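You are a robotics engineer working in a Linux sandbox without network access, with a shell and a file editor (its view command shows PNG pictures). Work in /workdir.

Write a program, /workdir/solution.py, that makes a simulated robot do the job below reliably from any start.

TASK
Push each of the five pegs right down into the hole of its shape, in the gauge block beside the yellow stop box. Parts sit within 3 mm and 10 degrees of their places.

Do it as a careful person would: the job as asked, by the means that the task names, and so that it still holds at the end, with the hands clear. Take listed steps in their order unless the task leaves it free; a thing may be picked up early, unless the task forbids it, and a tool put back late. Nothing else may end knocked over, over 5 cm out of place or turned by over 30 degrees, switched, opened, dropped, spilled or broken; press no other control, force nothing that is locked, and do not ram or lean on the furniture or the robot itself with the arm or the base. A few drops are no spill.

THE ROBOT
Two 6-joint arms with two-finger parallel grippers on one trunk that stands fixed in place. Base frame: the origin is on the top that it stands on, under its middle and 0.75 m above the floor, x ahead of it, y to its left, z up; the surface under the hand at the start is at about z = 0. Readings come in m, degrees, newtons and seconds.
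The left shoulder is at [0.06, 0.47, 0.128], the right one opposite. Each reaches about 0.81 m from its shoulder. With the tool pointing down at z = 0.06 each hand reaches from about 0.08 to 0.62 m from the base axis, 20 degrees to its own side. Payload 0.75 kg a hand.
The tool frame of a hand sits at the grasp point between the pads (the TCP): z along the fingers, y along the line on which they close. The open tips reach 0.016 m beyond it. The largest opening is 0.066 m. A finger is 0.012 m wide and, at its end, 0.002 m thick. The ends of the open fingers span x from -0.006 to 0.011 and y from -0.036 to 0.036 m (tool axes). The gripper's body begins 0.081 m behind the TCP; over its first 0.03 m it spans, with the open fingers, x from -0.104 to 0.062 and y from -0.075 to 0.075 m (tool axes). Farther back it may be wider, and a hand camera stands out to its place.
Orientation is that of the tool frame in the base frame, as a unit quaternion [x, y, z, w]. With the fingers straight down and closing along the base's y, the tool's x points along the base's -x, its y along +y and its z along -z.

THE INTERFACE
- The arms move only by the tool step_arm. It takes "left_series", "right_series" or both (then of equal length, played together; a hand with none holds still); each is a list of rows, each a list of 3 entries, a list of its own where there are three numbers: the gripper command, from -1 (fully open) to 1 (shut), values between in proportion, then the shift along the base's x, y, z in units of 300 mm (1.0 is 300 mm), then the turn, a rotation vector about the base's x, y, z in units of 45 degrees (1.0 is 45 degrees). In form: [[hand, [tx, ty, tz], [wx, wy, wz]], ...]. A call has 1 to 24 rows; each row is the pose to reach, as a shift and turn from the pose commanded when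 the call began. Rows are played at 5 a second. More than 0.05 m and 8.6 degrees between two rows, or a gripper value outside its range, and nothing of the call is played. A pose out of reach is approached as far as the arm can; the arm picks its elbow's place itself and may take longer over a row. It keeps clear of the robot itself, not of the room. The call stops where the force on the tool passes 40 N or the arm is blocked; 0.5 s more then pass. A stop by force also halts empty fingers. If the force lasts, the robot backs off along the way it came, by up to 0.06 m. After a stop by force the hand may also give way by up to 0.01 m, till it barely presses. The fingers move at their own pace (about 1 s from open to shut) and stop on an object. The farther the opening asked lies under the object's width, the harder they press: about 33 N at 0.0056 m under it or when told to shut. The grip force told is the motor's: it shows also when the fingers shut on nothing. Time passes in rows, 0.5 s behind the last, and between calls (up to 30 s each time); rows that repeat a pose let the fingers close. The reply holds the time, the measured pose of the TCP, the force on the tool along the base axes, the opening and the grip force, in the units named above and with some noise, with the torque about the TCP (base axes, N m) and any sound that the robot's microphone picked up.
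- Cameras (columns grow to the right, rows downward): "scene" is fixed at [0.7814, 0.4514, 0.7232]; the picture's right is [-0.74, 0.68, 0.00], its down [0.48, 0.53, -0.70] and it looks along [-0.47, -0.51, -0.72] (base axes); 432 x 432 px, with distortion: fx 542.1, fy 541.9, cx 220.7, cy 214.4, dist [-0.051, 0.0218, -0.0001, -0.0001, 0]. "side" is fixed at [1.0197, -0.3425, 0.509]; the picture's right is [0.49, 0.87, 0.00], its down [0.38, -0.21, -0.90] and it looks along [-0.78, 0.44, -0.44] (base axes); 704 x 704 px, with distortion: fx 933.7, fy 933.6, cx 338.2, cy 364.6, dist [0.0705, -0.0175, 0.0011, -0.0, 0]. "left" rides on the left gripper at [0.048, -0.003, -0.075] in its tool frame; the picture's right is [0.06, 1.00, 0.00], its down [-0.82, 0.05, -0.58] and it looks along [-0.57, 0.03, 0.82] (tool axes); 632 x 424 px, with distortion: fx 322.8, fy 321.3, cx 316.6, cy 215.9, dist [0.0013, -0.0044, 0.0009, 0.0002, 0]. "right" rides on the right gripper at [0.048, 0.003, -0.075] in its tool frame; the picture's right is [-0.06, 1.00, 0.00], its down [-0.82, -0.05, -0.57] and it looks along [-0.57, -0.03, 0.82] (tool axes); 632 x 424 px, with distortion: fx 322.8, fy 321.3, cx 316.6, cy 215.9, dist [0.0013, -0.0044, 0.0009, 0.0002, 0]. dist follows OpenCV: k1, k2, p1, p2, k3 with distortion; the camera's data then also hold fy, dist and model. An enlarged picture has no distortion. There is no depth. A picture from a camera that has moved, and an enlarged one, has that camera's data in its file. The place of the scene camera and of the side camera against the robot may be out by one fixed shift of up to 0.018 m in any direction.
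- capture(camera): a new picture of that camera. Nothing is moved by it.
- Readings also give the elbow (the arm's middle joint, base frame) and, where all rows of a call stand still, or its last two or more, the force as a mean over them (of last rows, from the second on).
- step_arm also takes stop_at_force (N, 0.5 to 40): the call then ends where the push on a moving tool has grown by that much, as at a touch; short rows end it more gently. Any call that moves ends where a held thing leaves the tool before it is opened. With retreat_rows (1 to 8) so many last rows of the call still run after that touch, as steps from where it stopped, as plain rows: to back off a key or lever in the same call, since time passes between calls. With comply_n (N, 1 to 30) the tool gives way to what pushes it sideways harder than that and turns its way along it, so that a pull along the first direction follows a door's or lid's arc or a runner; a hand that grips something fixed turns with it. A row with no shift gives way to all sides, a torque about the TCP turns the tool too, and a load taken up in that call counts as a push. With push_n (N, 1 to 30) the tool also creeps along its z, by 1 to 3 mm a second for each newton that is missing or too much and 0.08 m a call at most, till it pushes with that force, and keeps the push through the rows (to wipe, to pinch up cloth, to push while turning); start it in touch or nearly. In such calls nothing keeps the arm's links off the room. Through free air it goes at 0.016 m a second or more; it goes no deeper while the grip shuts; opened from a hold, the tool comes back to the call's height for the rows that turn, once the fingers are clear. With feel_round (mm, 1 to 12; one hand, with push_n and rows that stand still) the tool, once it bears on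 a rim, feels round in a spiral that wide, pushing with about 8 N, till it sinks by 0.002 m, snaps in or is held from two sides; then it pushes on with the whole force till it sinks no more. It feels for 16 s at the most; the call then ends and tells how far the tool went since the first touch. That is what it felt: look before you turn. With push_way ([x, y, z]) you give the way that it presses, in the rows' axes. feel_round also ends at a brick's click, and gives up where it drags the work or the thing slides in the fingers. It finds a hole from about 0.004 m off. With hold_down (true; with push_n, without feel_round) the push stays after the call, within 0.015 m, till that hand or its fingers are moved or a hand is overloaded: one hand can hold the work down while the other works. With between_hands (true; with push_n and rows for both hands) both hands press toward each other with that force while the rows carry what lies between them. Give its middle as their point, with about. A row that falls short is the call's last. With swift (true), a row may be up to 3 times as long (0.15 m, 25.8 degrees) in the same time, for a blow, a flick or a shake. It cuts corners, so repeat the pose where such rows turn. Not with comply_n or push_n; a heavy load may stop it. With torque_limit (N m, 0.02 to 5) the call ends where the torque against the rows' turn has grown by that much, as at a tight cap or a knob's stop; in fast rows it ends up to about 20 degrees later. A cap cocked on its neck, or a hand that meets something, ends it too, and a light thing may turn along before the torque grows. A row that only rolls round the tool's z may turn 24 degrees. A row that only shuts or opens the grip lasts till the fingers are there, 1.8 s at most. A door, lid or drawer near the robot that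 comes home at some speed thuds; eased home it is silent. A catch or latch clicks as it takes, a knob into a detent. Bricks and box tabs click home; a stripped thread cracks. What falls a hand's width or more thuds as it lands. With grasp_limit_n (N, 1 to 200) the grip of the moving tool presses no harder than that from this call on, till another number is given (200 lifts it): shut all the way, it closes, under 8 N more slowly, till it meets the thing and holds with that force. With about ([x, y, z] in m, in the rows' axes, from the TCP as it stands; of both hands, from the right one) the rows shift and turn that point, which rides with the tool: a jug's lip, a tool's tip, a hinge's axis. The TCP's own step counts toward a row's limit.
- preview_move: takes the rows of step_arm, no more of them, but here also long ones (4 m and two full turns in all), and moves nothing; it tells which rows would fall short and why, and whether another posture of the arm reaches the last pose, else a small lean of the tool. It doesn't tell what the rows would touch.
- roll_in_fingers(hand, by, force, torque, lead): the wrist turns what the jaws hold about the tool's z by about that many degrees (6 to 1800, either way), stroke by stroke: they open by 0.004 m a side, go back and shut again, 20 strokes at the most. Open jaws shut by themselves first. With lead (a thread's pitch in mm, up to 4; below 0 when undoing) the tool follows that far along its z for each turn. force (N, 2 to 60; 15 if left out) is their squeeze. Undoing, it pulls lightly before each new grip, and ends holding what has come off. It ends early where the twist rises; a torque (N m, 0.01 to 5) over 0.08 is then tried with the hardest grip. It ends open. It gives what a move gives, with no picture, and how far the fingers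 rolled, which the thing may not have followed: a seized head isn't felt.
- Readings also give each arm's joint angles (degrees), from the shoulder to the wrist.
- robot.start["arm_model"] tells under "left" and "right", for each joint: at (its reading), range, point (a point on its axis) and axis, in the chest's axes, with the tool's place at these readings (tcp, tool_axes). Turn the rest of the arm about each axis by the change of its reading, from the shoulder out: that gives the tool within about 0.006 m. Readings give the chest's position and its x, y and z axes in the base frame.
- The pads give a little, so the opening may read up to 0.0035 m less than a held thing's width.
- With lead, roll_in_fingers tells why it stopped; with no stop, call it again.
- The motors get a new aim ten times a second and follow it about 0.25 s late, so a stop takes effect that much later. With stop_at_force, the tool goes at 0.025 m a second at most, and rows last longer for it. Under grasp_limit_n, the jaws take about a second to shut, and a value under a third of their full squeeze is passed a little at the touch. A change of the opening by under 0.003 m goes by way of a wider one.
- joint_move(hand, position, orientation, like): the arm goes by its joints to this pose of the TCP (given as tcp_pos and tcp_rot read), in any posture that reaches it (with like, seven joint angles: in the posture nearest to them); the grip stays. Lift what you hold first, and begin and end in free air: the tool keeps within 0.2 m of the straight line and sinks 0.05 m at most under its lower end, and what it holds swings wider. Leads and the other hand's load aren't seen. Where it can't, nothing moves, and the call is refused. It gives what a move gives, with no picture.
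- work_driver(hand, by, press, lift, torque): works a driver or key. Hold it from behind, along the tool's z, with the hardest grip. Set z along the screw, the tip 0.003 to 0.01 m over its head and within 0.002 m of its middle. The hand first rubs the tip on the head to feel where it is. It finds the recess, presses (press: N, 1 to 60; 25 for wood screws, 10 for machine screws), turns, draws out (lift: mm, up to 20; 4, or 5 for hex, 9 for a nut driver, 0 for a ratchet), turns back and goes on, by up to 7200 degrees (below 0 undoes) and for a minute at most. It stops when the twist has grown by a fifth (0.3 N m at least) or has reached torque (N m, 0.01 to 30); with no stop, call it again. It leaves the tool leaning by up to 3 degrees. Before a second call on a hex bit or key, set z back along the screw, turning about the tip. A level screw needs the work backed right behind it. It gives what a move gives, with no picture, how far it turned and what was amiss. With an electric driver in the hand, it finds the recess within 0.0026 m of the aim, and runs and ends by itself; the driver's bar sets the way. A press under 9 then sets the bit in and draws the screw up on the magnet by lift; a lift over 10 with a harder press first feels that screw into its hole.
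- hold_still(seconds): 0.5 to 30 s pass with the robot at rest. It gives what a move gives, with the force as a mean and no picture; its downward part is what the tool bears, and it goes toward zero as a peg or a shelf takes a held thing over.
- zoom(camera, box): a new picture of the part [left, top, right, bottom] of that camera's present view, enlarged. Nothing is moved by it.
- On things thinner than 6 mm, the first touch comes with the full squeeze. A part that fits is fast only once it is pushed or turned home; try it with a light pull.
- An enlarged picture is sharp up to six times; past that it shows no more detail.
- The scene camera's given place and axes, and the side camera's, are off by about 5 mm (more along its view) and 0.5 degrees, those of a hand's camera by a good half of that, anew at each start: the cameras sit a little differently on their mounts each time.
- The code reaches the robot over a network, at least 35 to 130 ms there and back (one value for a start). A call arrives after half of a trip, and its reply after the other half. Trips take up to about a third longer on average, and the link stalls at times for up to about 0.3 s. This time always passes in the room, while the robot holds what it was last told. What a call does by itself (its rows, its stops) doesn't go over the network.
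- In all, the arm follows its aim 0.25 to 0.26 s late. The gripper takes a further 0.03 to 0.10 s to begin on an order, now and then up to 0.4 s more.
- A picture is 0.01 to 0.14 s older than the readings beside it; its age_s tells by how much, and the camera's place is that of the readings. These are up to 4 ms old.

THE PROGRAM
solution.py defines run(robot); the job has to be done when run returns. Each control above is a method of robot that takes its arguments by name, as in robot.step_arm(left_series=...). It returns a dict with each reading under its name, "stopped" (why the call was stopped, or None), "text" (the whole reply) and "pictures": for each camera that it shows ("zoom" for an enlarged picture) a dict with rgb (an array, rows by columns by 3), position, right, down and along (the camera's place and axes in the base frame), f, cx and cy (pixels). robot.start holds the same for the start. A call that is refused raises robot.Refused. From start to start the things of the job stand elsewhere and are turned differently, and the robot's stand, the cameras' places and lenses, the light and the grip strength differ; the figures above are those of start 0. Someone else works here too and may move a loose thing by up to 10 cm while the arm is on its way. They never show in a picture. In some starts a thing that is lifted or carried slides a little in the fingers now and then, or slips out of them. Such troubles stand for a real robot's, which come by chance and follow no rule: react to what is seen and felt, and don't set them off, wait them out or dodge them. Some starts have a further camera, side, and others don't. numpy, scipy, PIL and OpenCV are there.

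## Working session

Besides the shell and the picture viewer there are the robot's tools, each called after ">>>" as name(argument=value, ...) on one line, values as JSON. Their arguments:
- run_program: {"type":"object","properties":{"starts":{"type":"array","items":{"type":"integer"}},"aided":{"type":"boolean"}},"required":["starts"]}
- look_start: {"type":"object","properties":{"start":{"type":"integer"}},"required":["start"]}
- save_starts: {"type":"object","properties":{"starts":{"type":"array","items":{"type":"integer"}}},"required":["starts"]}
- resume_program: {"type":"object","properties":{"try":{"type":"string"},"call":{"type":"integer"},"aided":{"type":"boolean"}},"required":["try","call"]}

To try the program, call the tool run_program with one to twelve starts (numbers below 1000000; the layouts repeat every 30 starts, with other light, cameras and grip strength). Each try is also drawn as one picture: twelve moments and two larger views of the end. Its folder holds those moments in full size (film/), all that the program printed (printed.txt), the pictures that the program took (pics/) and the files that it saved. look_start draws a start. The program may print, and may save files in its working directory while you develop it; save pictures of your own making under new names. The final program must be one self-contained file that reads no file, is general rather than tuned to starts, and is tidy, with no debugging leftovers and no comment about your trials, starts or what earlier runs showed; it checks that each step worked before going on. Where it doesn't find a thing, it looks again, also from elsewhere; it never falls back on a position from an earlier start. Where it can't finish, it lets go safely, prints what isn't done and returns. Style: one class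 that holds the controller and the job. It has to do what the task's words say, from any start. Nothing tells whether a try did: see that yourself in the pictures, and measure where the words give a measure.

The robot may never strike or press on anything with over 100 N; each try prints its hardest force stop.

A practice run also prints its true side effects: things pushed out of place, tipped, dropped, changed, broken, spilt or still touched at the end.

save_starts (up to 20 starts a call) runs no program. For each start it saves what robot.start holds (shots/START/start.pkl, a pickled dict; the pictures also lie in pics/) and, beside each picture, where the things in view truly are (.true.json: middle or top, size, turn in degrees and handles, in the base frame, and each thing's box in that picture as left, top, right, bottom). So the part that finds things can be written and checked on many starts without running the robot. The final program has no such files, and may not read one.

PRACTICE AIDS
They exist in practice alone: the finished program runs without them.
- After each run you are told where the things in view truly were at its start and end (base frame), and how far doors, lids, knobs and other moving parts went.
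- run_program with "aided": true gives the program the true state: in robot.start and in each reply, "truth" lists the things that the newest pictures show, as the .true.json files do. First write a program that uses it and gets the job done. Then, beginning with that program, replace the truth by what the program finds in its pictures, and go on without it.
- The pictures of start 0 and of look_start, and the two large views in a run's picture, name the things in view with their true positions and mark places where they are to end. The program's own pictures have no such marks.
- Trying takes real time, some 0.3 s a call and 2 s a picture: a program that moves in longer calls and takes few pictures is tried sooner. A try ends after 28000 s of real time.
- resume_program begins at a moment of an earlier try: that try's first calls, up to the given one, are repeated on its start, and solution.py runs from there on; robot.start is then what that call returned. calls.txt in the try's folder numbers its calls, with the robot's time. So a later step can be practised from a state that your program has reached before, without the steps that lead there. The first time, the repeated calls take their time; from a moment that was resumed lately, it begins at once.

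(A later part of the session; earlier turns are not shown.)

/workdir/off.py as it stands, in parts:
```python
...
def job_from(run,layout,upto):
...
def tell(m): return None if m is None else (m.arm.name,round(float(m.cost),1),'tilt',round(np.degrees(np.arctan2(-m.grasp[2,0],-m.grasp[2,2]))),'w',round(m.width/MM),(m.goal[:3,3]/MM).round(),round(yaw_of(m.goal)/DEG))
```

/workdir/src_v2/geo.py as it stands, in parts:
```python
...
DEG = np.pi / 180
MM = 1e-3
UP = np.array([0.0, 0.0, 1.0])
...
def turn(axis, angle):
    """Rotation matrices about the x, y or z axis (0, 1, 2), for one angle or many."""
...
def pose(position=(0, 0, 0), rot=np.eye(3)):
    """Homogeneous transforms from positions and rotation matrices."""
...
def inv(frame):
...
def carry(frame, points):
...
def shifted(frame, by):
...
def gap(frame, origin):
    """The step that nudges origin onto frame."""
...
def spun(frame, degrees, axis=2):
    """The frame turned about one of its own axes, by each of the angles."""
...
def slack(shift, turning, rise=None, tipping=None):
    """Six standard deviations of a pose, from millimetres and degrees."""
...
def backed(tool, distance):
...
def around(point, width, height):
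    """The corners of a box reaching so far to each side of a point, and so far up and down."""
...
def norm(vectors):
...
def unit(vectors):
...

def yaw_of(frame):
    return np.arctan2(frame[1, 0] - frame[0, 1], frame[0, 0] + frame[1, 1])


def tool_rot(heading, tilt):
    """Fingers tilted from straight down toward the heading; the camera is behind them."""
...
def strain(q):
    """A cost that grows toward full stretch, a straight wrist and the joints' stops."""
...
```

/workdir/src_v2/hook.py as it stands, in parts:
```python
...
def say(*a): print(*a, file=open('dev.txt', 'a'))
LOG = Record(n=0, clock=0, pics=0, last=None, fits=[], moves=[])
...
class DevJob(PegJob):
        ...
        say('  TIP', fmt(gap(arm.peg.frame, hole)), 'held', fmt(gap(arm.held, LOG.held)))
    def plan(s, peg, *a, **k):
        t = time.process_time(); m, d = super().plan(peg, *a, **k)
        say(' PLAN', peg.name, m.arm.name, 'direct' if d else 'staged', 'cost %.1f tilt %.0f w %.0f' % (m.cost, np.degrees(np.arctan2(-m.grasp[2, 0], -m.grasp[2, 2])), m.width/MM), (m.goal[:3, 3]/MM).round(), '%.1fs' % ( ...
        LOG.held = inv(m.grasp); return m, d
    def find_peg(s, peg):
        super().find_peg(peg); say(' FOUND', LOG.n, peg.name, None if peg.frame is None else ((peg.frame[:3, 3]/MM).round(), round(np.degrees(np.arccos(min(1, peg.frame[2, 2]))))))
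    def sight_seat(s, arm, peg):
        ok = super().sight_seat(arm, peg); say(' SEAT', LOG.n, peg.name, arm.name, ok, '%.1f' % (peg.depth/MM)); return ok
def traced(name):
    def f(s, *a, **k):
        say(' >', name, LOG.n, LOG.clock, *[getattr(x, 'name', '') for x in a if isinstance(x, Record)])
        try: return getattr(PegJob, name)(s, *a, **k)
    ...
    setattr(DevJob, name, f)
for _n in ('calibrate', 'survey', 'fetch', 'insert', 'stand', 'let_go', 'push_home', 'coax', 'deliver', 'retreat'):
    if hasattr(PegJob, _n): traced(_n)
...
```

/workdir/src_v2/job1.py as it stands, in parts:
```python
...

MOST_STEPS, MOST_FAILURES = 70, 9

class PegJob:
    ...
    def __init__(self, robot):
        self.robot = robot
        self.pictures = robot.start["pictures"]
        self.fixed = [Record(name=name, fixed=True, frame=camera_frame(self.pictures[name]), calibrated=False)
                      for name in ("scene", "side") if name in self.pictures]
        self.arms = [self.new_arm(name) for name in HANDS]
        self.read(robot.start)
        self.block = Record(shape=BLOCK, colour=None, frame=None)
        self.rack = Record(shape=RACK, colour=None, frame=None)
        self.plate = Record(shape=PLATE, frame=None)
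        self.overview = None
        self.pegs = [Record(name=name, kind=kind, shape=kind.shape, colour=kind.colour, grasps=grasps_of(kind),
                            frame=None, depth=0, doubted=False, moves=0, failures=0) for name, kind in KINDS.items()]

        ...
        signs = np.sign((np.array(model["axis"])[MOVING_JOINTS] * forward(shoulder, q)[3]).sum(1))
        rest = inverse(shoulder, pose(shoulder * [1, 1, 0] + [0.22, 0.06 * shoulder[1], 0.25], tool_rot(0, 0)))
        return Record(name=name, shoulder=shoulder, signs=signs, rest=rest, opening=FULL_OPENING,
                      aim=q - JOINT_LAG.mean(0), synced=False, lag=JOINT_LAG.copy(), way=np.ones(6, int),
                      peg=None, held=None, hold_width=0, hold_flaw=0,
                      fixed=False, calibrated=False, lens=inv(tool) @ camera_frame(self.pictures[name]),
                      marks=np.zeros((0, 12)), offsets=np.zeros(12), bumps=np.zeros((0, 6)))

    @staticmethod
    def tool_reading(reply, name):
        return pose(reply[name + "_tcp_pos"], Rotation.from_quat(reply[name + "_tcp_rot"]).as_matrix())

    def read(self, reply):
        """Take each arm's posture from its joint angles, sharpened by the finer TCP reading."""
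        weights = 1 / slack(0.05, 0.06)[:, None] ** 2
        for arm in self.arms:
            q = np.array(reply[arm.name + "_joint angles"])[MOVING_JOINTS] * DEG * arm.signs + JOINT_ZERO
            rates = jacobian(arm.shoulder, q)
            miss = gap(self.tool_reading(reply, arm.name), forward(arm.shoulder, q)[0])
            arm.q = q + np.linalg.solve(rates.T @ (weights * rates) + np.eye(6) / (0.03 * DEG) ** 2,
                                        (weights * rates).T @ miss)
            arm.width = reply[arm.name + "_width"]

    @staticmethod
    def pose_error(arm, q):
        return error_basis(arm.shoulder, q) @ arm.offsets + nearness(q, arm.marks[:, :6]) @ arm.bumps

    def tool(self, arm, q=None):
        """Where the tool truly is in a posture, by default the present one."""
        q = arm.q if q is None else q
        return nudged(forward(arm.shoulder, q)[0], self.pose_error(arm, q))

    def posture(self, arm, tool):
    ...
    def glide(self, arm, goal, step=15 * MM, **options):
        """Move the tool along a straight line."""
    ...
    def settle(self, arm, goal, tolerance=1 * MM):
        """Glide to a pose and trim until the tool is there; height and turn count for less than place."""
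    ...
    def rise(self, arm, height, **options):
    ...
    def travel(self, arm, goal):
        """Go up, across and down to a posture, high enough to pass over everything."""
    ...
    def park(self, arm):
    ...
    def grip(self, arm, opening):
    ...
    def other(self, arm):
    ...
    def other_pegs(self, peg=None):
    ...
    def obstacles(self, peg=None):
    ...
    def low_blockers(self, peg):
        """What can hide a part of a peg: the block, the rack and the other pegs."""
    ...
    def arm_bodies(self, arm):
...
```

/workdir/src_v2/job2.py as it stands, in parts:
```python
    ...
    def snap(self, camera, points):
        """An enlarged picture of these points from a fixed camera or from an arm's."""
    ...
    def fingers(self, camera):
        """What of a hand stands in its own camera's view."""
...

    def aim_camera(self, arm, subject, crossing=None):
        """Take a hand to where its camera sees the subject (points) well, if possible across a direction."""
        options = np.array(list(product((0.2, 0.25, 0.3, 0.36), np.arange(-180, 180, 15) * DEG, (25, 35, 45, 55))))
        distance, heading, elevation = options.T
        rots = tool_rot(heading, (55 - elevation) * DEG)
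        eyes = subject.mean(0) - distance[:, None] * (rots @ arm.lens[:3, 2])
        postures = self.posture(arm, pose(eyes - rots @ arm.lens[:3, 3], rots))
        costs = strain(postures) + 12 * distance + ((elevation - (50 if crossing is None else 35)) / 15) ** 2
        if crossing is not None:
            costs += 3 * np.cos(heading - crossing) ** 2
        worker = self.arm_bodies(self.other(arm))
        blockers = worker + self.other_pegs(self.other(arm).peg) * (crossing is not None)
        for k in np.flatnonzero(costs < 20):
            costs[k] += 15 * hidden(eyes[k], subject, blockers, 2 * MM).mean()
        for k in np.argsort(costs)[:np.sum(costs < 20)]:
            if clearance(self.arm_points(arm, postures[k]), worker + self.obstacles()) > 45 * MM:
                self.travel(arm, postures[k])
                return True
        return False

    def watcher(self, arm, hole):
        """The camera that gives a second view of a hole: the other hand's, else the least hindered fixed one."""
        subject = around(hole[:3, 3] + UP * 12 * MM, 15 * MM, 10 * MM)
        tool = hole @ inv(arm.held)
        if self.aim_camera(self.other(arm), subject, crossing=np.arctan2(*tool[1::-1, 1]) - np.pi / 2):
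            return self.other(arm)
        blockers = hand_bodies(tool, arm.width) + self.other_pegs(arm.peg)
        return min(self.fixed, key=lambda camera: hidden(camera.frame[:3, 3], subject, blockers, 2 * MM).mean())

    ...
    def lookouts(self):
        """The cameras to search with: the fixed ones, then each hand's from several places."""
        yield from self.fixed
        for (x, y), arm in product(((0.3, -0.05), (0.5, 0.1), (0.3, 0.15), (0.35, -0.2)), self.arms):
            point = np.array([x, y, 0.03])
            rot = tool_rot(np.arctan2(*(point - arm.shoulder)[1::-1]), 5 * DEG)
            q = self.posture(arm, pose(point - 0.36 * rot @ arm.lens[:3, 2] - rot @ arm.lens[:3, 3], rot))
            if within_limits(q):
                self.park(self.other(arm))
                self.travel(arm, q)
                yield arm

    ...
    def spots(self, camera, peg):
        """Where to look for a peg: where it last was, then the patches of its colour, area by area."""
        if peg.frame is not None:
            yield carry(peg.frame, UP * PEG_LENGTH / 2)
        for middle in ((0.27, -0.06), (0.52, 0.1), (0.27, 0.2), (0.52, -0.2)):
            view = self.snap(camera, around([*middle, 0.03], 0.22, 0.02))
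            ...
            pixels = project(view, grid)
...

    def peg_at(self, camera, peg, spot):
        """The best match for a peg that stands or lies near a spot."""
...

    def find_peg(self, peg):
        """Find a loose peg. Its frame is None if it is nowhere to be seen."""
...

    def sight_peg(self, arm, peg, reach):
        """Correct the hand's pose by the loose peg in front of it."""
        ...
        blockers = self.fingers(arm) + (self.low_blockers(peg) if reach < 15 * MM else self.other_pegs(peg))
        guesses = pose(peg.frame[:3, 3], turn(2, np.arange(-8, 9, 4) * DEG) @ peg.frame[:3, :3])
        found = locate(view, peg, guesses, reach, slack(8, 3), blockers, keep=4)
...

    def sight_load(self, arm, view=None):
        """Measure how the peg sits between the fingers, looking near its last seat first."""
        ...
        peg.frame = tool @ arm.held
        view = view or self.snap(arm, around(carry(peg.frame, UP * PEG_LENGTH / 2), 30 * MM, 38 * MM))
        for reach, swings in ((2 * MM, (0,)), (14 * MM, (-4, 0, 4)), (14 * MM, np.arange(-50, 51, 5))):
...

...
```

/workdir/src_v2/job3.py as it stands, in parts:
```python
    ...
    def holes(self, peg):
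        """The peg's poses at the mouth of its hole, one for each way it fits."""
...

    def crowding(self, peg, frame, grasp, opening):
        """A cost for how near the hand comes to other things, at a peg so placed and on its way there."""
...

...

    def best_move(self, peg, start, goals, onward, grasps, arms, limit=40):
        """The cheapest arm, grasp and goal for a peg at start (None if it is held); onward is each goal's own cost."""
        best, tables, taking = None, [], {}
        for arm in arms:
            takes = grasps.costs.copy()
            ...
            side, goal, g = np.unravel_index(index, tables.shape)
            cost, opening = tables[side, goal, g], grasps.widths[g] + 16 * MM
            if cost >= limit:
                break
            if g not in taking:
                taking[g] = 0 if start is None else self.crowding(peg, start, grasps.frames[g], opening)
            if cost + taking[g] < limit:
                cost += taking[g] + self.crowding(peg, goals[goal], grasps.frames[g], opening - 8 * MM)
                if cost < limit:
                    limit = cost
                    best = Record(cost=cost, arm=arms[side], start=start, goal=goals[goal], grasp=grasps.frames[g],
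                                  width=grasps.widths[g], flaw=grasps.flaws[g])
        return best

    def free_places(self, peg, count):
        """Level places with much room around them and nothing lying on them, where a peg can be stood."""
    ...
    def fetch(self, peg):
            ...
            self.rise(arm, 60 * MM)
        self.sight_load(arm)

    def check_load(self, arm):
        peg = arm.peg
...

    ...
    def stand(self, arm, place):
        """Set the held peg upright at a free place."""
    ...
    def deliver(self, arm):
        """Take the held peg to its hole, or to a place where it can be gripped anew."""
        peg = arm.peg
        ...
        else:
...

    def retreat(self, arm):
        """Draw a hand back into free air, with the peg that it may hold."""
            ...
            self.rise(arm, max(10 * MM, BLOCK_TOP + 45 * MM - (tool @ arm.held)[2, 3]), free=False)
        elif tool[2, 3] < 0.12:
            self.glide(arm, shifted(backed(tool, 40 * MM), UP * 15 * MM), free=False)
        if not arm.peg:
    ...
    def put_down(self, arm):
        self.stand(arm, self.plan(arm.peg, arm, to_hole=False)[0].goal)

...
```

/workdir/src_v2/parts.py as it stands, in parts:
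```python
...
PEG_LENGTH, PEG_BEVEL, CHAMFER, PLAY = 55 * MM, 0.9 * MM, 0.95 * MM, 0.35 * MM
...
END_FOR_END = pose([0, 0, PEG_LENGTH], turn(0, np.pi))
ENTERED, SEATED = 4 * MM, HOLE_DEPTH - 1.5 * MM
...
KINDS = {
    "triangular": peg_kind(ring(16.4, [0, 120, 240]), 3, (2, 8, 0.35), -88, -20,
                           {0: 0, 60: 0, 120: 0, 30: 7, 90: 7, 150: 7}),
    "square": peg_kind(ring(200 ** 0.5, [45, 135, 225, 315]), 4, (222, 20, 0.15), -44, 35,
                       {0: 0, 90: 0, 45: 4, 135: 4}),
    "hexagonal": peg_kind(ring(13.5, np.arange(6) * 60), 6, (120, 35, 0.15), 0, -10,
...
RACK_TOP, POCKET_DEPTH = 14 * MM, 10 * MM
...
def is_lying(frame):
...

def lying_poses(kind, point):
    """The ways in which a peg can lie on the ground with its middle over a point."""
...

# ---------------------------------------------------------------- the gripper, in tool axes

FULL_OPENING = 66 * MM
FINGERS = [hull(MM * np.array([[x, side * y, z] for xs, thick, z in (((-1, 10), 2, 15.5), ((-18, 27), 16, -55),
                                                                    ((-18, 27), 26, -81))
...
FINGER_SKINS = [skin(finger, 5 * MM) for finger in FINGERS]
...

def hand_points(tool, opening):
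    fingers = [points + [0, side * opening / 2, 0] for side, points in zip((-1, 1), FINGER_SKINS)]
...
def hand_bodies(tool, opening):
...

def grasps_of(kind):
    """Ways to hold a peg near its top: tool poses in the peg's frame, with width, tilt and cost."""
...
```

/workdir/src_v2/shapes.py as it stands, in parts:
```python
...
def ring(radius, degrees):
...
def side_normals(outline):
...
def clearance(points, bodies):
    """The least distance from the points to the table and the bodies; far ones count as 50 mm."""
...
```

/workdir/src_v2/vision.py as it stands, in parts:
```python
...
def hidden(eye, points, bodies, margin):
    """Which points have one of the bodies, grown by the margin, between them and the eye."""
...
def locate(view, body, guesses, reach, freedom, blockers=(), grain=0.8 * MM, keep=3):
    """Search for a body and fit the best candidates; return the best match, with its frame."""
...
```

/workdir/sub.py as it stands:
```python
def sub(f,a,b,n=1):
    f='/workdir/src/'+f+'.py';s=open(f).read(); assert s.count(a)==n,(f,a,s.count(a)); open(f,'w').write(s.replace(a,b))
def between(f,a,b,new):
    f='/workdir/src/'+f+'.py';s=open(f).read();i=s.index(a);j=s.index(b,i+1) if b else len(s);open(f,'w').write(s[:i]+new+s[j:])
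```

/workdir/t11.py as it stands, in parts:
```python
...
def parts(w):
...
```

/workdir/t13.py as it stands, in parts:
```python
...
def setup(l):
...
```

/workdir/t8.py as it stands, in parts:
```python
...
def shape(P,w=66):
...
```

```bash
cd /workdir && cat > e1.py <<'EOF'
from sub import *
between('parts','def lying_poses','# ---------------------------------------------------------------- the gripper','''def middle_of(frame):
    return carry(frame, UP * PEG_LENGTH / 2)


def lying_poses(kind, point, headings, slopes=(0,)):
    """The ways in which a peg can lie, flat or propped up, with its middle over a point of the ground."""
    poses = []
    for normal, slope in product(side_normals(kind.outline)[:len(kind.outline) // kind.symmetry], slopes):
        on_face = pose(UP * (kind.outline @ normal).max(), turn(1, np.pi / 2) @ turn(2, -heading_of(normal)))
        propped = pose([-PEG_LENGTH / 2 * np.cos(slope * DEG), 0, 0], turn(1, -slope * DEG))
        poses.append(spun(pose(point), headings) @ propped @ on_face)
    return np.vstack(poses)


''')
sub('parts','''(((-1, 10), 2, 15.5), ((-18, 27), 16, -55),''','''(((-1, 10), 2, 14.8), ((-18, 27), 16, -55),''')
between('parts','def grasps_of',None,'''def crowding(obstacles, tool, opening, least=2.5 * MM):
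    """A cost for how near a hand comes to other things at a pose and on its way there."""
    room = min(clearance(hand_points(backed(tool, back), opening), obstacles) + back / 20
               for back in (0, 20 * MM, 45 * MM))
    return np.inf if room < least else max(0, 2.5 - room / (4 * MM)) ** 2


def grasp_table(rows):
    """Grasps as tool poses in the peg's frame, each with its width, its tilt and a cost for a poor seat."""
    return Record(**dict(zip(("frames", "widths", "tilts", "flaws"), map(np.array, zip(*rows)))))


def side_grasps(kind):
    """Ways to hold a peg by its sides, near its top."""
    rows = []
    for (line, cost), flip, tilt in product(kind.closings.items(), (0, 180), range(-65, 81, 5)):
        across = kind.outline @ ring(1, [line])[0]
        ends = [kind.outline[np.abs(across - end) < 0.3 * MM].mean(0) for end in (across.min(), across.max())]
        rot = tool_rot((line + flip - 90) * DEG, tilt * DEG)
        pinch = np.array([3, 0, np.interp(tilt, (40, 60), (5, 9))]) * MM
        frame = pose(np.r_[np.mean(ends, 0), PEG_LENGTH - 11 * MM] - rot @ pinch, rot)
        rows.append((frame, np.ptp(across), tilt * DEG, cost))
    return grasp_table(rows)


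def end_grasps():
    """Ways to hold a peg by its two end faces."""
    rots = [tool_rot(heading * DEG, np.pi / 2) @ turn(2, roll * DEG)
            for heading, roll in product(range(0, 360, 10), (-90, 90))]
    return grasp_table((pose(UP * PEG_LENGTH / 2 - rot @ [4.5 * MM, 0, 9 * MM], rot), PEG_LENGTH, np.pi / 2, 0)
                       for rot in rots)
''')
sub('geo','''def yaw_of(frame):''','''def heading_of(vector):
    return np.arctan2(vector[1], vector[0])


def yaw_of(frame):''')

sub('job1','''grasps=grasps_of(kind),
                            frame=None, depth=0, doubted=False, moves=0, failures=0) for name, kind in KINDS.items()]''','''grasps=side_grasps(kind),
                            frame=None, home=None, depth=0, doubted=False, moves=0, failures=0, tried=[])
                     for name, kind in KINDS.items()]''')

sub('job2','''    def aim_camera(self, arm, subject, crossing=None):
        """Take a hand to where its camera sees the subject (points) well, if possible across a direction."""''','''    def aim_camera(self, arm, subject, peg=None, along=None):
        """Take a hand to where its camera sees the subject (points) well; for a peg, best along a direction."""''')
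sub('job2','''((elevation - (50 if crossing is None else 35)) / 15) ** 2
        if crossing is not None:
            costs += 3 * np.cos(heading - crossing) ** 2
        worker = self.arm_bodies(self.other(arm))
        blockers = worker + self.other_pegs(self.other(arm).peg) * (crossing is not None)
        for k in np.flatnonzero(costs < 20):
            costs[k] += 15 * hidden(eyes[k], subject, blockers, 2 * MM).mean()''','''((elevation - (35 if peg else 50)) / 15) ** 2
        blockers = worker = self.arm_bodies(self.other(arm))
        if peg:
            costs += 3 * np.sin(heading - heading_of(along)) ** 2
            blockers = worker + self.obstacles(peg)
        for k in np.flatnonzero(costs < 20):
            costs[k] += 15 * hidden(eyes[k], subject, blockers, 1.5 * MM).mean()''')
sub('job2','''subject, crossing=np.arctan2(*tool[1::-1, 1]) - np.pi / 2):''','''subject, arm.peg, along=tool[:3, 1]):''')
sub('job2','''tool_rot(np.arctan2(*(point - arm.shoulder)[1::-1]), 5 * DEG)''','''tool_rot(heading_of(point - arm.shoulder), 5 * DEG)''')
sub('job2','''            yield carry(peg.frame, UP * PEG_LENGTH / 2)''','''            yield middle_of(peg.frame)''')
between('job2','    def peg_at','    def find_peg','''    def grounded(self, peg, frame):
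        """A peg's pose, moved up or down onto the ground if it is nearly there."""
        sunk = max(self.ground(corner) - corner[2] for corner in carry(frame, peg.shape.corners))
        return shifted(frame, UP * sunk * (abs(sunk) < 7 * MM))

    def peg_at(self, camera, peg, spot):
        """The best match for a peg that stands, lies or leans near a spot."""
        view = self.snap(camera, around(spot, 45 * MM, 35 * MM))
        ground, lowest = (np.r_[spot[:2], min(map(self.ground, around(spot, reach, 0)))] for reach in (0, 20 * MM))
        foot = ground - UP * POCKET_DEPTH * np.isclose(ground[2], RACK_TOP, atol=3 * MM)
        finds = []
        for guesses, freedom in (
                (spun(pose(foot), np.arange(0, 360 / peg.kind.symmetry, 7.5)), slack(10, 6, 1.5, 0.7)),
                (lying_poses(peg.kind, ground, np.arange(0, 360, 10)), slack(10, 6, 3, 5)),
                (lying_poses(peg.kind, lowest, np.arange(0, 360, 15), (0, 20, 40, 60)), slack(10, 6, 3, 8))):
            finds.append(locate(view, peg, guesses, 20 * MM, freedom, self.low_blockers(peg) + self.fingers(camera),
                                keep=6))
            found = max(finds, key=lambda find: find.score)
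            if found.edges > 0.75 and found.contrast > 0.4 or found.contrast < 0.2 and len(finds) > 1:
                break
        if found is not finds[0]:
            found.frame = self.grounded(peg, found.frame)
        return found

''')
between('job2','    def sight_peg','        guesses = pose(','''    def inspect(self, peg):
        """Look along a lying peg from close by, where its end face shows how it is rolled."""
        middle, axis = middle_of(peg.frame), peg.frame[:3, 2]
        subject = around(middle + UP * 6 * MM, 15 * MM, 3 * MM)
        rolled = spun(shifted(peg.frame, -middle), np.arange(0, 360 / peg.kind.symmetry, 15))
        swings = Rotation.from_rotvec(np.outer((-15, 0, 15), unit(np.cross(axis, UP)) * DEG)).as_matrix()
        guesses = np.vstack([pose(middle, swing) @ rolled for swing in swings])
        for arm in sorted(self.arms, key=lambda arm: norm(middle - arm.shoulder)):
            if self.aim_camera(arm, subject, peg, along=axis):
                found = locate(self.snap(arm, around(middle, 55 * MM, 30 * MM)), peg, guesses, 30 * MM,
                               slack(10, 6, 9, 8), self.obstacles(peg)[:2] + self.fingers(arm), keep=12)
                if found.edges > 0.72 and found.contrast > 0.4:
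                    peg.frame = self.grounded(peg, found.frame)
                    return
                self.park(arm)

    def sight_peg(self, arm, peg, reach):
        """Correct the hand's pose by the peg in front of it."""
        view = self.snap(arm, carry(peg.frame, around(UP * PEG_LENGTH / 2, reach + 18 * MM, reach + 28 * MM)))
        blockers = self.fingers(arm) + (self.low_blockers(peg) if reach < 15 * MM else self.other_pegs(peg))
        if self.other(arm).peg:
            blockers += self.fingers(self.other(arm))
''')
sub('job2','self.obstacles(peg)[:2] + self.fingers(arm)','self.low_blockers(peg) + self.fingers(arm)')
sub('job2','''around(carry(peg.frame, UP * PEG_LENGTH / 2), 30 * MM, 38 * MM))''','''carry(peg.frame, around(UP * PEG_LENGTH / 2, 30 * MM, 38 * MM)))''')

between('job3','    def crowding','    def best_move','''    @staticmethod
    def grasp_options(peg, frame, table):
        """The table's grasps with their costs for a peg so placed; on a lying peg they are lifted clear of the ground."""
        grasps, tools = Record(**vars(table), costs=((table.tilts - 15 * DEG) / (25 * DEG)) ** 2), frame @ table.frames
        if is_lying(frame):
            floor = carry(frame, peg.shape.corners)[:, 2].min()
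            lows = [hand_points(tool, opened(width))[:len(FINGER_SKINS[0]) * 2, 2].min()
                    for tool, width in zip(tools, grasps.widths)]
            lifts = np.maximum(0, floor + 1 * MM - np.array(lows))
            grasps.frames = inv(frame) @ shifted(tools, np.outer(lifts, UP))
            grasps.costs = ((np.arcsin(np.abs(tools[:, 2, 1])) / (8 * DEG)) ** 2
                            + (np.arccos(-tools[:, 2, 2]) / (30 * DEG)) ** 2 + 200 * (lifts > 6 * MM))
        for failed in peg.tried:
            grasps.costs = grasps.costs + 4 * (norm(gap(tools, failed)[:, 3:]) < 25 * DEG)
        return grasps

''')
sub('job3','''        best, tables, taking = None, [], {}
''','''        best, tables, taking, obstacles = None, [], {}, self.obstacles(peg)

        def crowding_at(frame, g, narrower=0):
            return 0 if frame is None else crowding(obstacles, frame @ grasps.frames[g],
                                                    opened(grasps.widths[g]) - narrower,
                                                    0.3 * MM if is_lying(frame) else 2.5 * MM)

''')
sub('job3','''            cost, opening = tables[side, goal, g], grasps.widths[g] + 16 * MM
''','''            cost = tables[side, goal, g]
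''')
sub('job3','''taking[g] = 0 if start is None else self.crowding(peg, start, grasps.frames[g], opening)''','''taking[g] = crowding_at(start, g)''')
sub('job3','''self.crowding(peg, goals[goal], grasps.frames[g], opening - 8 * MM)''','''crowding_at(goals[goal], g, 8 * MM)''')
between('job3','    def plan(','    def check_load','''    def plan(self, peg, choices, arms, to_hole=True):
        """A move to the hole, or else to a free place from which a better grasp is to be had; None if there is neither.

        choices: pairs of the peg's pose (None if it is held) and the grasps open there.
        """
        seats = shifted(self.holes(peg), -UP * 12 * MM)

        def cheapest(choices, arms, goals, onward, flaw_limit, limit):
            moves = [self.best_move(peg, start, goals, onward, Record(**{
                **vars(grasps), "costs": grasps.costs + grasps.flaws.clip(max=flaw_limit)}), arms, limit)
                     for start, grasps in choices]
            return min(filter(None, moves), key=lambda move: move.cost, default=None)

        def to_seat(choices, arms):
            return cheapest(choices, arms, seats, np.zeros(len(seats)), np.inf, 50)

        direct = to_seat(choices, arms) if to_hole else None
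        if direct:
            direct.to_hole = True
            if direct.cost < 8 + 8 * peg.moves:
                return direct
        stands = self.free_places(peg, 5)
        upright = self.grasp_options(peg, stands[0], peg.grasps)
        onward = [to_seat([(stand, upright)], self.arms) for stand in stands]
        onward = np.array([move.cost + 2 if move else 60 for move in onward])
        return cheapest(choices, arms, stands, onward, 3, direct.cost if direct else 120) or direct

    def plan_pickup(self, peg):
        """How to take a loose peg: by its sides or, if it lies and that is better, by its ends."""
        starts = [peg.frame, peg.frame @ END_FOR_END] if is_lying(peg.frame) else [peg.frame]
        moves = [self.plan(peg, [(start, self.grasp_options(peg, start, peg.grasps)) for start in starts], self.arms)]
        if is_lying(peg.frame):
            moves.append(self.best_move(peg, peg.frame, peg.frame[None], np.array([HAND_OVER_COST]),
                                        self.grasp_options(peg, peg.frame, end_grasps()), self.arms, 120))
        return min(filter(None, moves), key=lambda move: move.cost, default=None)

    def plan_carry(self, arm, to_hole=True):
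        grasp = Record(frames=inv(arm.held)[None], widths=[arm.hold_width], costs=np.zeros(1),
                       flaws=np.array([arm.hold_flaw]))
        return self.plan(arm.peg, [(None, grasp)], [arm], to_hole)

    # ------------------------------------------------------------ handling

    def take(self, peg, move):
        """Close in on a peg under the hand's camera and grip it."""
        if move is None:
            raise RuntimeError(f"no hand can take the {peg.name} peg")
        arm, peg.frame, goal = move.arm, move.start, move.start @ move.grasp
        peg.tried.append(goal)
        self.travel(arm, self.posture(arm, shifted(backed(goal, 55 * MM), UP * 15 * MM)))
        self.sight_peg(arm, peg, 30 * MM)
        arm.opening = opened(move.width)
        self.settle(arm, backed(goal, 32 * MM), 2 * MM)
        self.sight_peg(arm, peg, 8 * MM)
        self.settle(arm, backed(goal, 28 * MM), 1.5 * MM)
        self.settle(arm, goal, 1.5 * MM)
        self.sight_peg(arm, peg, 6 * MM)
        self.settle(arm, goal, 1.2 * MM)
        self.grip(arm, 0)
        if not max(5 * MM, move.width - 9 * MM) < arm.width < move.width + 9 * MM:
            self.grip(arm, opened(move.width))
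            raise RuntimeError(f"the fingers missed the {peg.name} peg")
        arm.peg, arm.held, arm.hold_width, arm.hold_flaw = peg, inv(self.tool(arm)) @ peg.frame, arm.width, move.flaw

    def fetch(self, peg):
        """Grip a peg, and lift it unless it stands in its hole."""
        if is_lying(peg.frame):
            self.inspect(peg)
        move = self.plan_pickup(peg)
        if move:
            self.park(self.other(move.arm))
        self.take(peg, move)
        peg.home = peg.frame
        if peg.depth < ENTERED:
            peg.depth = 0
            self.rise(move.arm, 60 * MM)
        self.sight_load(move.arm)
        peg.tried.clear()

    def hand_over(self, giver):
        """Hold a peg that is gripped by its ends upright between the arms, and take it with the other hand."""
        peg, taker = giver.peg, self.other(giver)
        self.park(taker)
        self.travel(giver, self.posture(giver, meeting_pose(np.sign(giver.shoulder[1]))))
        if (self.tool(giver) @ giver.held)[2, 2] < 0:
            giver.held = giver.held @ END_FOR_END
        self.sight_load(giver)
        grasps, hand = self.grasp_options(peg, peg.frame, peg.grasps), hand_bodies(self.tool(giver), giver.width)
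        grasps.costs = grasps.costs + [crowding(hand, tool, width, 1.5 * MM)
                                       for tool, width in zip(peg.frame @ grasps.frames, grasps.widths)]
        peg.doubted = True
        self.take(peg, self.plan(peg, [(peg.frame, grasps)], [taker]))
        giver.peg = None
        peg.tried.clear()
        self.grip(giver, FULL_OPENING)
        self.glide(giver, backed(self.tool(giver), 60 * MM), free=False)
        self.park(giver)

''')
sub('job3','''                    best = Record(cost=cost, arm=arms[side], start=start, goal=goals[goal], grasp=grasps.frames[g],
                                  width=grasps.widths[g], flaw=grasps.flaws[g])''','''                    best = Record(cost=cost, arm=arms[side], start=start, goal=goals[goal], grasp=grasps.frames[g],
                                  width=grasps.widths[g], flaw=grasps.flaws[g], to_hole=False)''')
sub('job3','''        self.sight_load(arm)
        move, direct = self.plan(peg, arm)
        if direct:''','''        if arm.hold_width > PEG_LENGTH - 10 * MM:
            return self.hand_over(arm)
        self.sight_load(arm)
        move = self.plan_carry(arm)
        if move is None:
            raise RuntimeError(f"the {peg.name} peg cannot be brought to its hole")
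        if move.to_hole:''')
sub('job3','''"""Take the held peg to its hole, or to a place where it can be gripped anew."""''','''"""Take the held peg to its hole, or to a place or a hand where it can be gripped anew."""''')
sub('job3','''        elif tool[2, 3] < 0.12:
''','''        elif tool[2, 3] < 0.12 or norm(tool[:3, 3] - self.tool(self.other(arm))[:3, 3]) < 60 * MM:
''')
sub('job3','''        for arm in self.arms:
            with suppress(RuntimeError, self.robot.Refused):
                self.retreat(arm)''','''        for arm in sorted(self.arms, key=lambda arm: arm.peg is not None):
            with suppress(RuntimeError, self.robot.Refused):
                self.retreat(arm)''')
sub('job3','''        self.stand(arm, self.plan(arm.peg, arm, to_hole=False)[0].goal)''','''        move = self.plan_carry(arm, to_hole=False)
        self.stand(arm, move.goal if move else arm.peg.home)''')
sub('job1','MOST_STEPS, MOST_FAILURES = 70, 9','MOST_STEPS, MOST_FAILURES, HAND_OVER_COST = 70, 9, 20')
sub('parts','''def hand_points(tool, opening):''','''def opened(width):
    return min(width + 16 * MM, FULL_OPENING)


def hand_points(tool, opening):''')
open('src/parts.py','a').write('''

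def meeting_pose(side):
    """Where the left (1) or right (-1) hand holds out a peg for the other, its fingers one above the other."""
    return spun(pose([0.3, 0, 0.17], tool_rot(-side * 70 * DEG, 70 * DEG)), side * 90)
''')
between('hook','    def plan(s','    def find_peg','''    def plan(s, peg, *a, **k):
        t = time.process_time(); m = super().plan(peg, *a, **k)
        if m is None: say(' PLAN', peg.name, 'none'); return m
        say(' PLAN', peg.name, m.arm.name, 'direct' if m.to_hole else 'staged', 'cost %.1f tilt %.0f w %.0f' % (m.cost, np.degrees(np.arctan2(-m.grasp[2, 0], -m.grasp[2, 2])), m.width/MM), (m.goal[:3, 3]/MM).round(), '%.1fs' % (time.process_time()-t))
        LOG.held = inv(m.grasp); return m
    def take(s, peg, m):
        if m: say(' TAKE', LOG.n, peg.name, m.arm.name, 'cost %.1f w %.0f' % (m.cost, m.width/MM), 'lean %.0f' % np.degrees(np.arccos(m.start[2, 2])), 'tool z', (m.start @ m.grasp)[:3, 2].round(2).tolist(), (middle_of(m.start)/MM).round())
        try: super().take(peg, m)
        finally:
            if m: say(' GRIP', LOG.n, 'w %.1f' % (m.arm.width/MM))
''')
sub('hook',"'deliver', 'retreat')","'deliver', 'retreat', 'inspect', 'hand_over', 'put_down')")
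EOF
python3 e1.py && ./build.sh && cat build.sh && cat > t21.py <<'EOF'
from t13 import *
j=setup(28)
for p in j.pegs[1:]: p.frame=None
peg=j.pegs[0]
peg.frame=j.grounded(peg,[f for f in pickle.load(open('runs/010_start88/fits.pkl','rb')) if f['name']=='triangular'][1]['frame'])
t=time.time();m=j.plan_pickup(peg);print(tell(m),time.time()-t,(m.start@m.grasp).round(3))
for giver in j.arms:
  taker=j.other(giver);side=np.sign(giver.shoulder[1])
  for x,z,h,tl,roll in product((0.3,),(0.17,),(50,70,90),(65,75),(90,-90)):
    T=spun(pose([x,0,z],tool_rot(-side*h*DEG,tl*DEG)),side*roll);q=j.posture(giver,T)
    if not np.isfinite(strain(q)): print(giver.name,h,tl,roll,'no',(q/DEG).round());continue
    fr=T@inv(m.grasp)
    if fr[2,2]<0: fr=fr@END_FOR_END
    g=j.grasp_options(peg,fr,peg.grasps);hand=hand_bodies(T,0.055)
    c=np.array([crowding(hand,tool,w,1.5*MM) for tool,w in zip(fr@g.frames,g.widths)]);g.costs=g.costs+c+g.flaws.clip(max=3)
    tk=g.costs+strain(j.posture(taker,fr@g.frames));k=tk.argmin()
    print(giver.name,h,tl,roll,'strain %.1f'%strain(q),(q/DEG).round(),'low %.0f'%(hand_points(T,.055)[:,2].min()/MM),'take %.1f crowd %.1f tilt %.0f w %.0f'%(tk[k],c[k],g.tilts[k]/DEG,g.widths[k]/MM),'n<8',(tk<8).sum(),(fr@g.frames[k])[:3,2].round(2).tolist())
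EOF
python3 t21.py
```

```text
#!/bin/bash
cd /workdir/src
cat geo.py shapes.py vision.py parts.py job1.py job2.py job3.py > ../final.py
if [ "$1" = final ]; then cp ../final.py ../solution.py; else cat ../final.py hook.py > ../solution.py; fi
python3 -m py_compile ../solution.pyTraceback (most recent call last):
  File "/workdir/t21.py", line 6, in <module>
    t=time.time();m=j.plan_pickup(peg);print(tell(m),time.time()-t,(m.start@m.grasp).round(3))
                                                                    ^^^^^^^
AttributeError: 'NoneType' object has no attribute 'start'
```

```bash
cd /workdir && cat > t22.py <<'EOF'
from off import *
j=job_from('010_start88',28,30)
for p in j.pegs[1:]: p.frame=None
peg=j.pegs[0]
peg.frame=j.grounded(peg,[f for f in pickle.load(open('runs/010_start88/fits.pkl','rb')) if f['name']=='triangular'][1]['frame'])
print(peg.frame[:3,3]/MM,middle_of(peg.frame)/MM,j.plate.frame[:3,3]/MM,j.rack.frame[:3,3]/MM)
g=j.grasp_options(peg,peg.frame,end_grasps())
for k in np.flatnonzero(g.costs<40):
    T=peg.frame@g.frames[k]
    print(k,'%.1f'%g.costs[k],T[:3,2],T[:3,3]/MM,[round(clearance(hand_points(T,.066),[b])/MM,1) for b in j.obstacles(peg)],[float(strain(j.posture(a,T)).round(1)) for a in j.arms])
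EOF
python3 t22.py; python3 -c "
import cv2
a=cv2.imread('shots/28/pics/000_scene.png');b=cv2.imread('shots/28/pics/000_side.png')
cv2.imwrite('v/m.png',cv2.resize(a[150:380,180:410],None,fx=3,fy=3,interpolation=cv2.INTER_CUBIC))"; python3 show.py 010_start88 3 500 -15 -268 -270
```

```text
[ 374.6 -136.5    7.7] [ 349.2 -125.9    8.1] [388.3 128.5  -0.1] [293.9 -55.1   0.1]
0 4.0 [ 0.3  0.8 -0.5] [ 345.3 -135.2    9.2] [np.float64(-32.7), np.float64(-32.7), np.float64(-32.7), np.float64(-32.7), np.float64(-32.7), np.float64(-32.7), np.float64(-32.7)] [inf, 1.5]
1 4.0 [ 0.3  0.8 -0.5] [ 347.2 -131.    17. ] [np.float64(-3.7), np.float64(-6.7), np.float64(-3.7), np.float64(-13.5), np.float64(-3.7), np.float64(-5.0), np.float64(-3.7)] [inf, 3.0]
2 2.7 [ 0.3  0.7 -0.6] [ 345.5 -135.    11.2] [np.float64(-6.7), np.float64(-6.7), np.float64(-6.7), np.float64(-13.7), np.float64(-6.7), np.float64(-6.7), np.float64(-6.7)] [inf, 1.2]
3 2.7 [ 0.3  0.7 -0.6] [ 347.8 -129.6   18.1] [np.float64(0.5), np.float64(-5.7), np.float64(0.5), np.float64(-13.7), np.float64(0.5), np.float64(-5.1), np.float64(0.5)] [inf, 1.8]
4 1.8 [ 0.2  0.6 -0.8] [ 345.7 -134.4   12.9] [np.float64(0.5), np.float64(-5.2), np.float64(0.5), np.float64(-14.2), np.float64(0.5), np.float64(-6.5), np.float64(0.5)] [inf, 2.0]
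5 1.8 [ 0.2  0.6 -0.8] [ 348.4 -128.1   18.6] [np.float64(0.5), np.float64(-5.2), np.float64(0.5), np.float64(-14.2), np.float64(0.5), np.float64(-6.5), np.float64(0.5)] [inf, 2.1]
6 1.0 [ 0.2  0.5 -0.9] [ 346.  -133.7   14.2] [np.float64(0.5), np.float64(-3.8), np.float64(0.5), np.float64(-15.0), np.float64(0.5), np.float64(-10.2), np.float64(0.5)] [inf, 0.8]
7 1.0 [ 0.2  0.5 -0.9] [ 349.1 -126.5   18.7] [np.float64(0.5), np.float64(-3.8), np.float64(0.5), np.float64(-15.0), np.float64(0.5), np.float64(-10.2), np.float64(0.5)] [inf, 0.2]
8 0.4 [ 0.1  0.3 -0.9] [ 346.5 -132.7   15.1] [np.float64(0.5), np.float64(-3.0), np.float64(0.5), np.float64(-15.6), np.float64(0.5), np.float64(-13.7), np.float64(0.5)] [inf, 0.8]
9 0.4 [ 0.1  0.3 -0.9] [ 349.8 -124.8   18.2] [np.float64(0.5), np.float64(-3.0), np.float64(0.5), np.float64(-15.6), np.float64(0.5), np.float64(-13.7), np.float64(0.5)] [inf, 0.0]
10 0.1 [ 0.1  0.2 -1. ] [ 347.  -131.4   16.2] [np.float64(1.0), np.float64(-3.0), np.float64(1.0), np.float64(-15.4), np.float64(1.0), np.float64(-14.4), np.float64(1.0)] [inf, 1.0]
11 0.1 [ 0.1  0.2 -1. ] [ 350.4 -123.3   17.7] [np.float64(1.0), np.float64(-3.0), np.float64(1.0), np.float64(-15.4), np.float64(1.0), np.float64(-14.9), np.float64(1.0)] [inf, 0.0]
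12 0.0 [-0. -0. -1.] [ 347.6 -130.1   17.1] [np.float64(1.8), np.float64(-3.0), np.float64(1.8), np.float64(-14.7), np.float64(1.8), np.float64(-14.8), np.float64(1.8)] [inf, 2.2]
13 0.0 [-0. -0. -1.] [ 351.  -121.8   17. ] [np.float64(1.8), np.float64(-3.0), np.float64(1.8), np.float64(-14.7), np.float64(1.8), np.float64(-14.8), np.float64(1.8)] [inf, 0.0]
14 0.1 [-0.1 -0.2 -1. ] [ 348.2 -128.6   17.7] [np.float64(1.0), np.float64(-3.0), np.float64(1.0), np.float64(-15.7), np.float64(1.0), np.float64(-14.6), np.float64(1.0)] [inf, 3.3]
15 0.1 [-0.1 -0.2 -1. ] [ 351.6 -120.4   16.1] [np.float64(1.0), np.float64(-3.0), np.float64(1.0), np.float64(-15.7), np.float64(1.0), np.float64(-14.9), np.float64(1.0)] [inf, 0.0]
16 0.5 [-0.1 -0.3 -0.9] [ 348.9 -127.    18.2] [np.float64(0.5), np.float64(-2.8), np.float64(0.5), np.float64(-15.5), np.float64(0.5), np.float64(-15.0), np.float64(0.5)] [inf, 4.0]
17 0.5 [-0.1 -0.3 -0.9] [ 352.1 -119.2   15.1] [np.float64(0.5), np.float64(-2.8), np.float64(0.5), np.float64(-15.3), np.float64(0.5), np.float64(-14.9), np.float64(0.5)] [inf, 0.0]
18 1.0 [-0.2 -0.5 -0.9] [ 349.6 -125.4   18.7] [np.float64(0.5), np.float64(-2.0), np.float64(0.5), np.float64(-15.9), np.float64(0.5), np.float64(-15.0), np.float64(0.5)] [inf, 4.1]
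19 1.0 [-0.2 -0.5 -0.9] [ 352.5 -118.2   14.1] [np.float64(0.5), np.float64(-2.0), np.float64(0.5), np.float64(-15.2), np.float64(0.5), np.float64(-14.9), np.float64(0.5)] [20.5, 0.0]
20 1.8 [-0.3 -0.6 -0.8] [ 350.2 -123.8   18.6] [np.float64(0.5), np.float64(-2.1), np.float64(0.5), np.float64(-15.6), np.float64(0.5), np.float64(-14.9), np.float64(0.5)] [4.1, 6.1]
21 1.8 [-0.3 -0.6 -0.8] [ 352.8 -117.4   12.8] [np.float64(0.5), np.float64(-2.1), np.float64(0.5), np.float64(-15.8), np.float64(0.5), np.float64(-15.0), np.float64(0.5)] [2.3, 5.6]
22 2.8 [-0.3 -0.7 -0.6] [ 350.8 -122.2   18. ] [np.float64(0.5), np.float64(-2.0), np.float64(0.5), np.float64(-15.9), np.float64(0.5), np.float64(-15.0), np.float64(0.5)] [1.2, inf]
23 2.8 [-0.3 -0.7 -0.6] [ 353.  -116.9   11.1] [np.float64(-8.8), np.float64(-8.8), np.float64(-8.8), np.float64(-15.9), np.float64(-8.8), np.float64(-15.0), np.float64(-8.8)] [1.2, inf]
24 4.1 [-0.3 -0.8 -0.5] [ 351.4 -120.8   16.9] [np.float64(-5.1), np.float64(-5.1), np.float64(-5.1), np.float64(-15.9), np.float64(-5.1), np.float64(-15.0), np.float64(-5.1)] [1.5, inf]
25 4.1 [-0.3 -0.8 -0.5] [ 353.  -116.7    9. ] [np.float64(-34.8), np.float64(-34.8), np.float64(-34.8), np.float64(-34.8), np.float64(-34.8), np.float64(-34.8), np.float64(-34.8)] [1.5, inf]
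26 5.5 [-0.4 -0.9 -0.3] [ 351.9 -119.5   15.3] [np.float64(-22.9), np.float64(-22.9), np.float64(-22.9), np.float64(-22.9), np.float64(-22.9), np.float64(-22.9), np.float64(-22.9)] [2.5, inf]
27 5.5 [-0.4 -0.9 -0.3] [ 353.  -116.7    6.8] [np.float64(-59.6), np.float64(-59.6), np.float64(-59.6), np.float64(-59.6), np.float64(-59.6), np.float64(-59.6), np.float64(-59.6)] [2.5, inf]
28 7.2 [-0.4 -0.9 -0.2] [ 352.4 -118.5   18.5] [np.float64(-34.7), np.float64(-34.7), np.float64(-34.7), np.float64(-34.7), np.float64(-34.7), np.float64(-34.7), np.float64(-34.7)] [4.1, inf]
69 7.0 [ 0.4  0.9 -0.2] [ 346.2 -133.4   17.7] [np.float64(-34.4), np.float64(-34.4), np.float64(-34.4), np.float64(-34.4), np.float64(-34.4), np.float64(-34.4), np.float64(-34.4)] [inf, inf]
70 5.4 [ 0.4  0.9 -0.3] [ 345.3 -135.2    7. ] [np.float64(-57.7), np.float64(-57.7), np.float64(-57.7), np.float64(-57.7), np.float64(-57.7), np.float64(-57.7), np.float64(-57.7)] [inf, 1.6]
71 5.4 [ 0.4  0.9 -0.3] [ 346.6 -132.3   15.4] [np.float64(-21.5), np.float64(-21.5), np.float64(-21.5), np.float64(-21.5), np.float64(-21.5), np.float64(-21.5), np.float64(-21.5)] [inf, 8.0]
```

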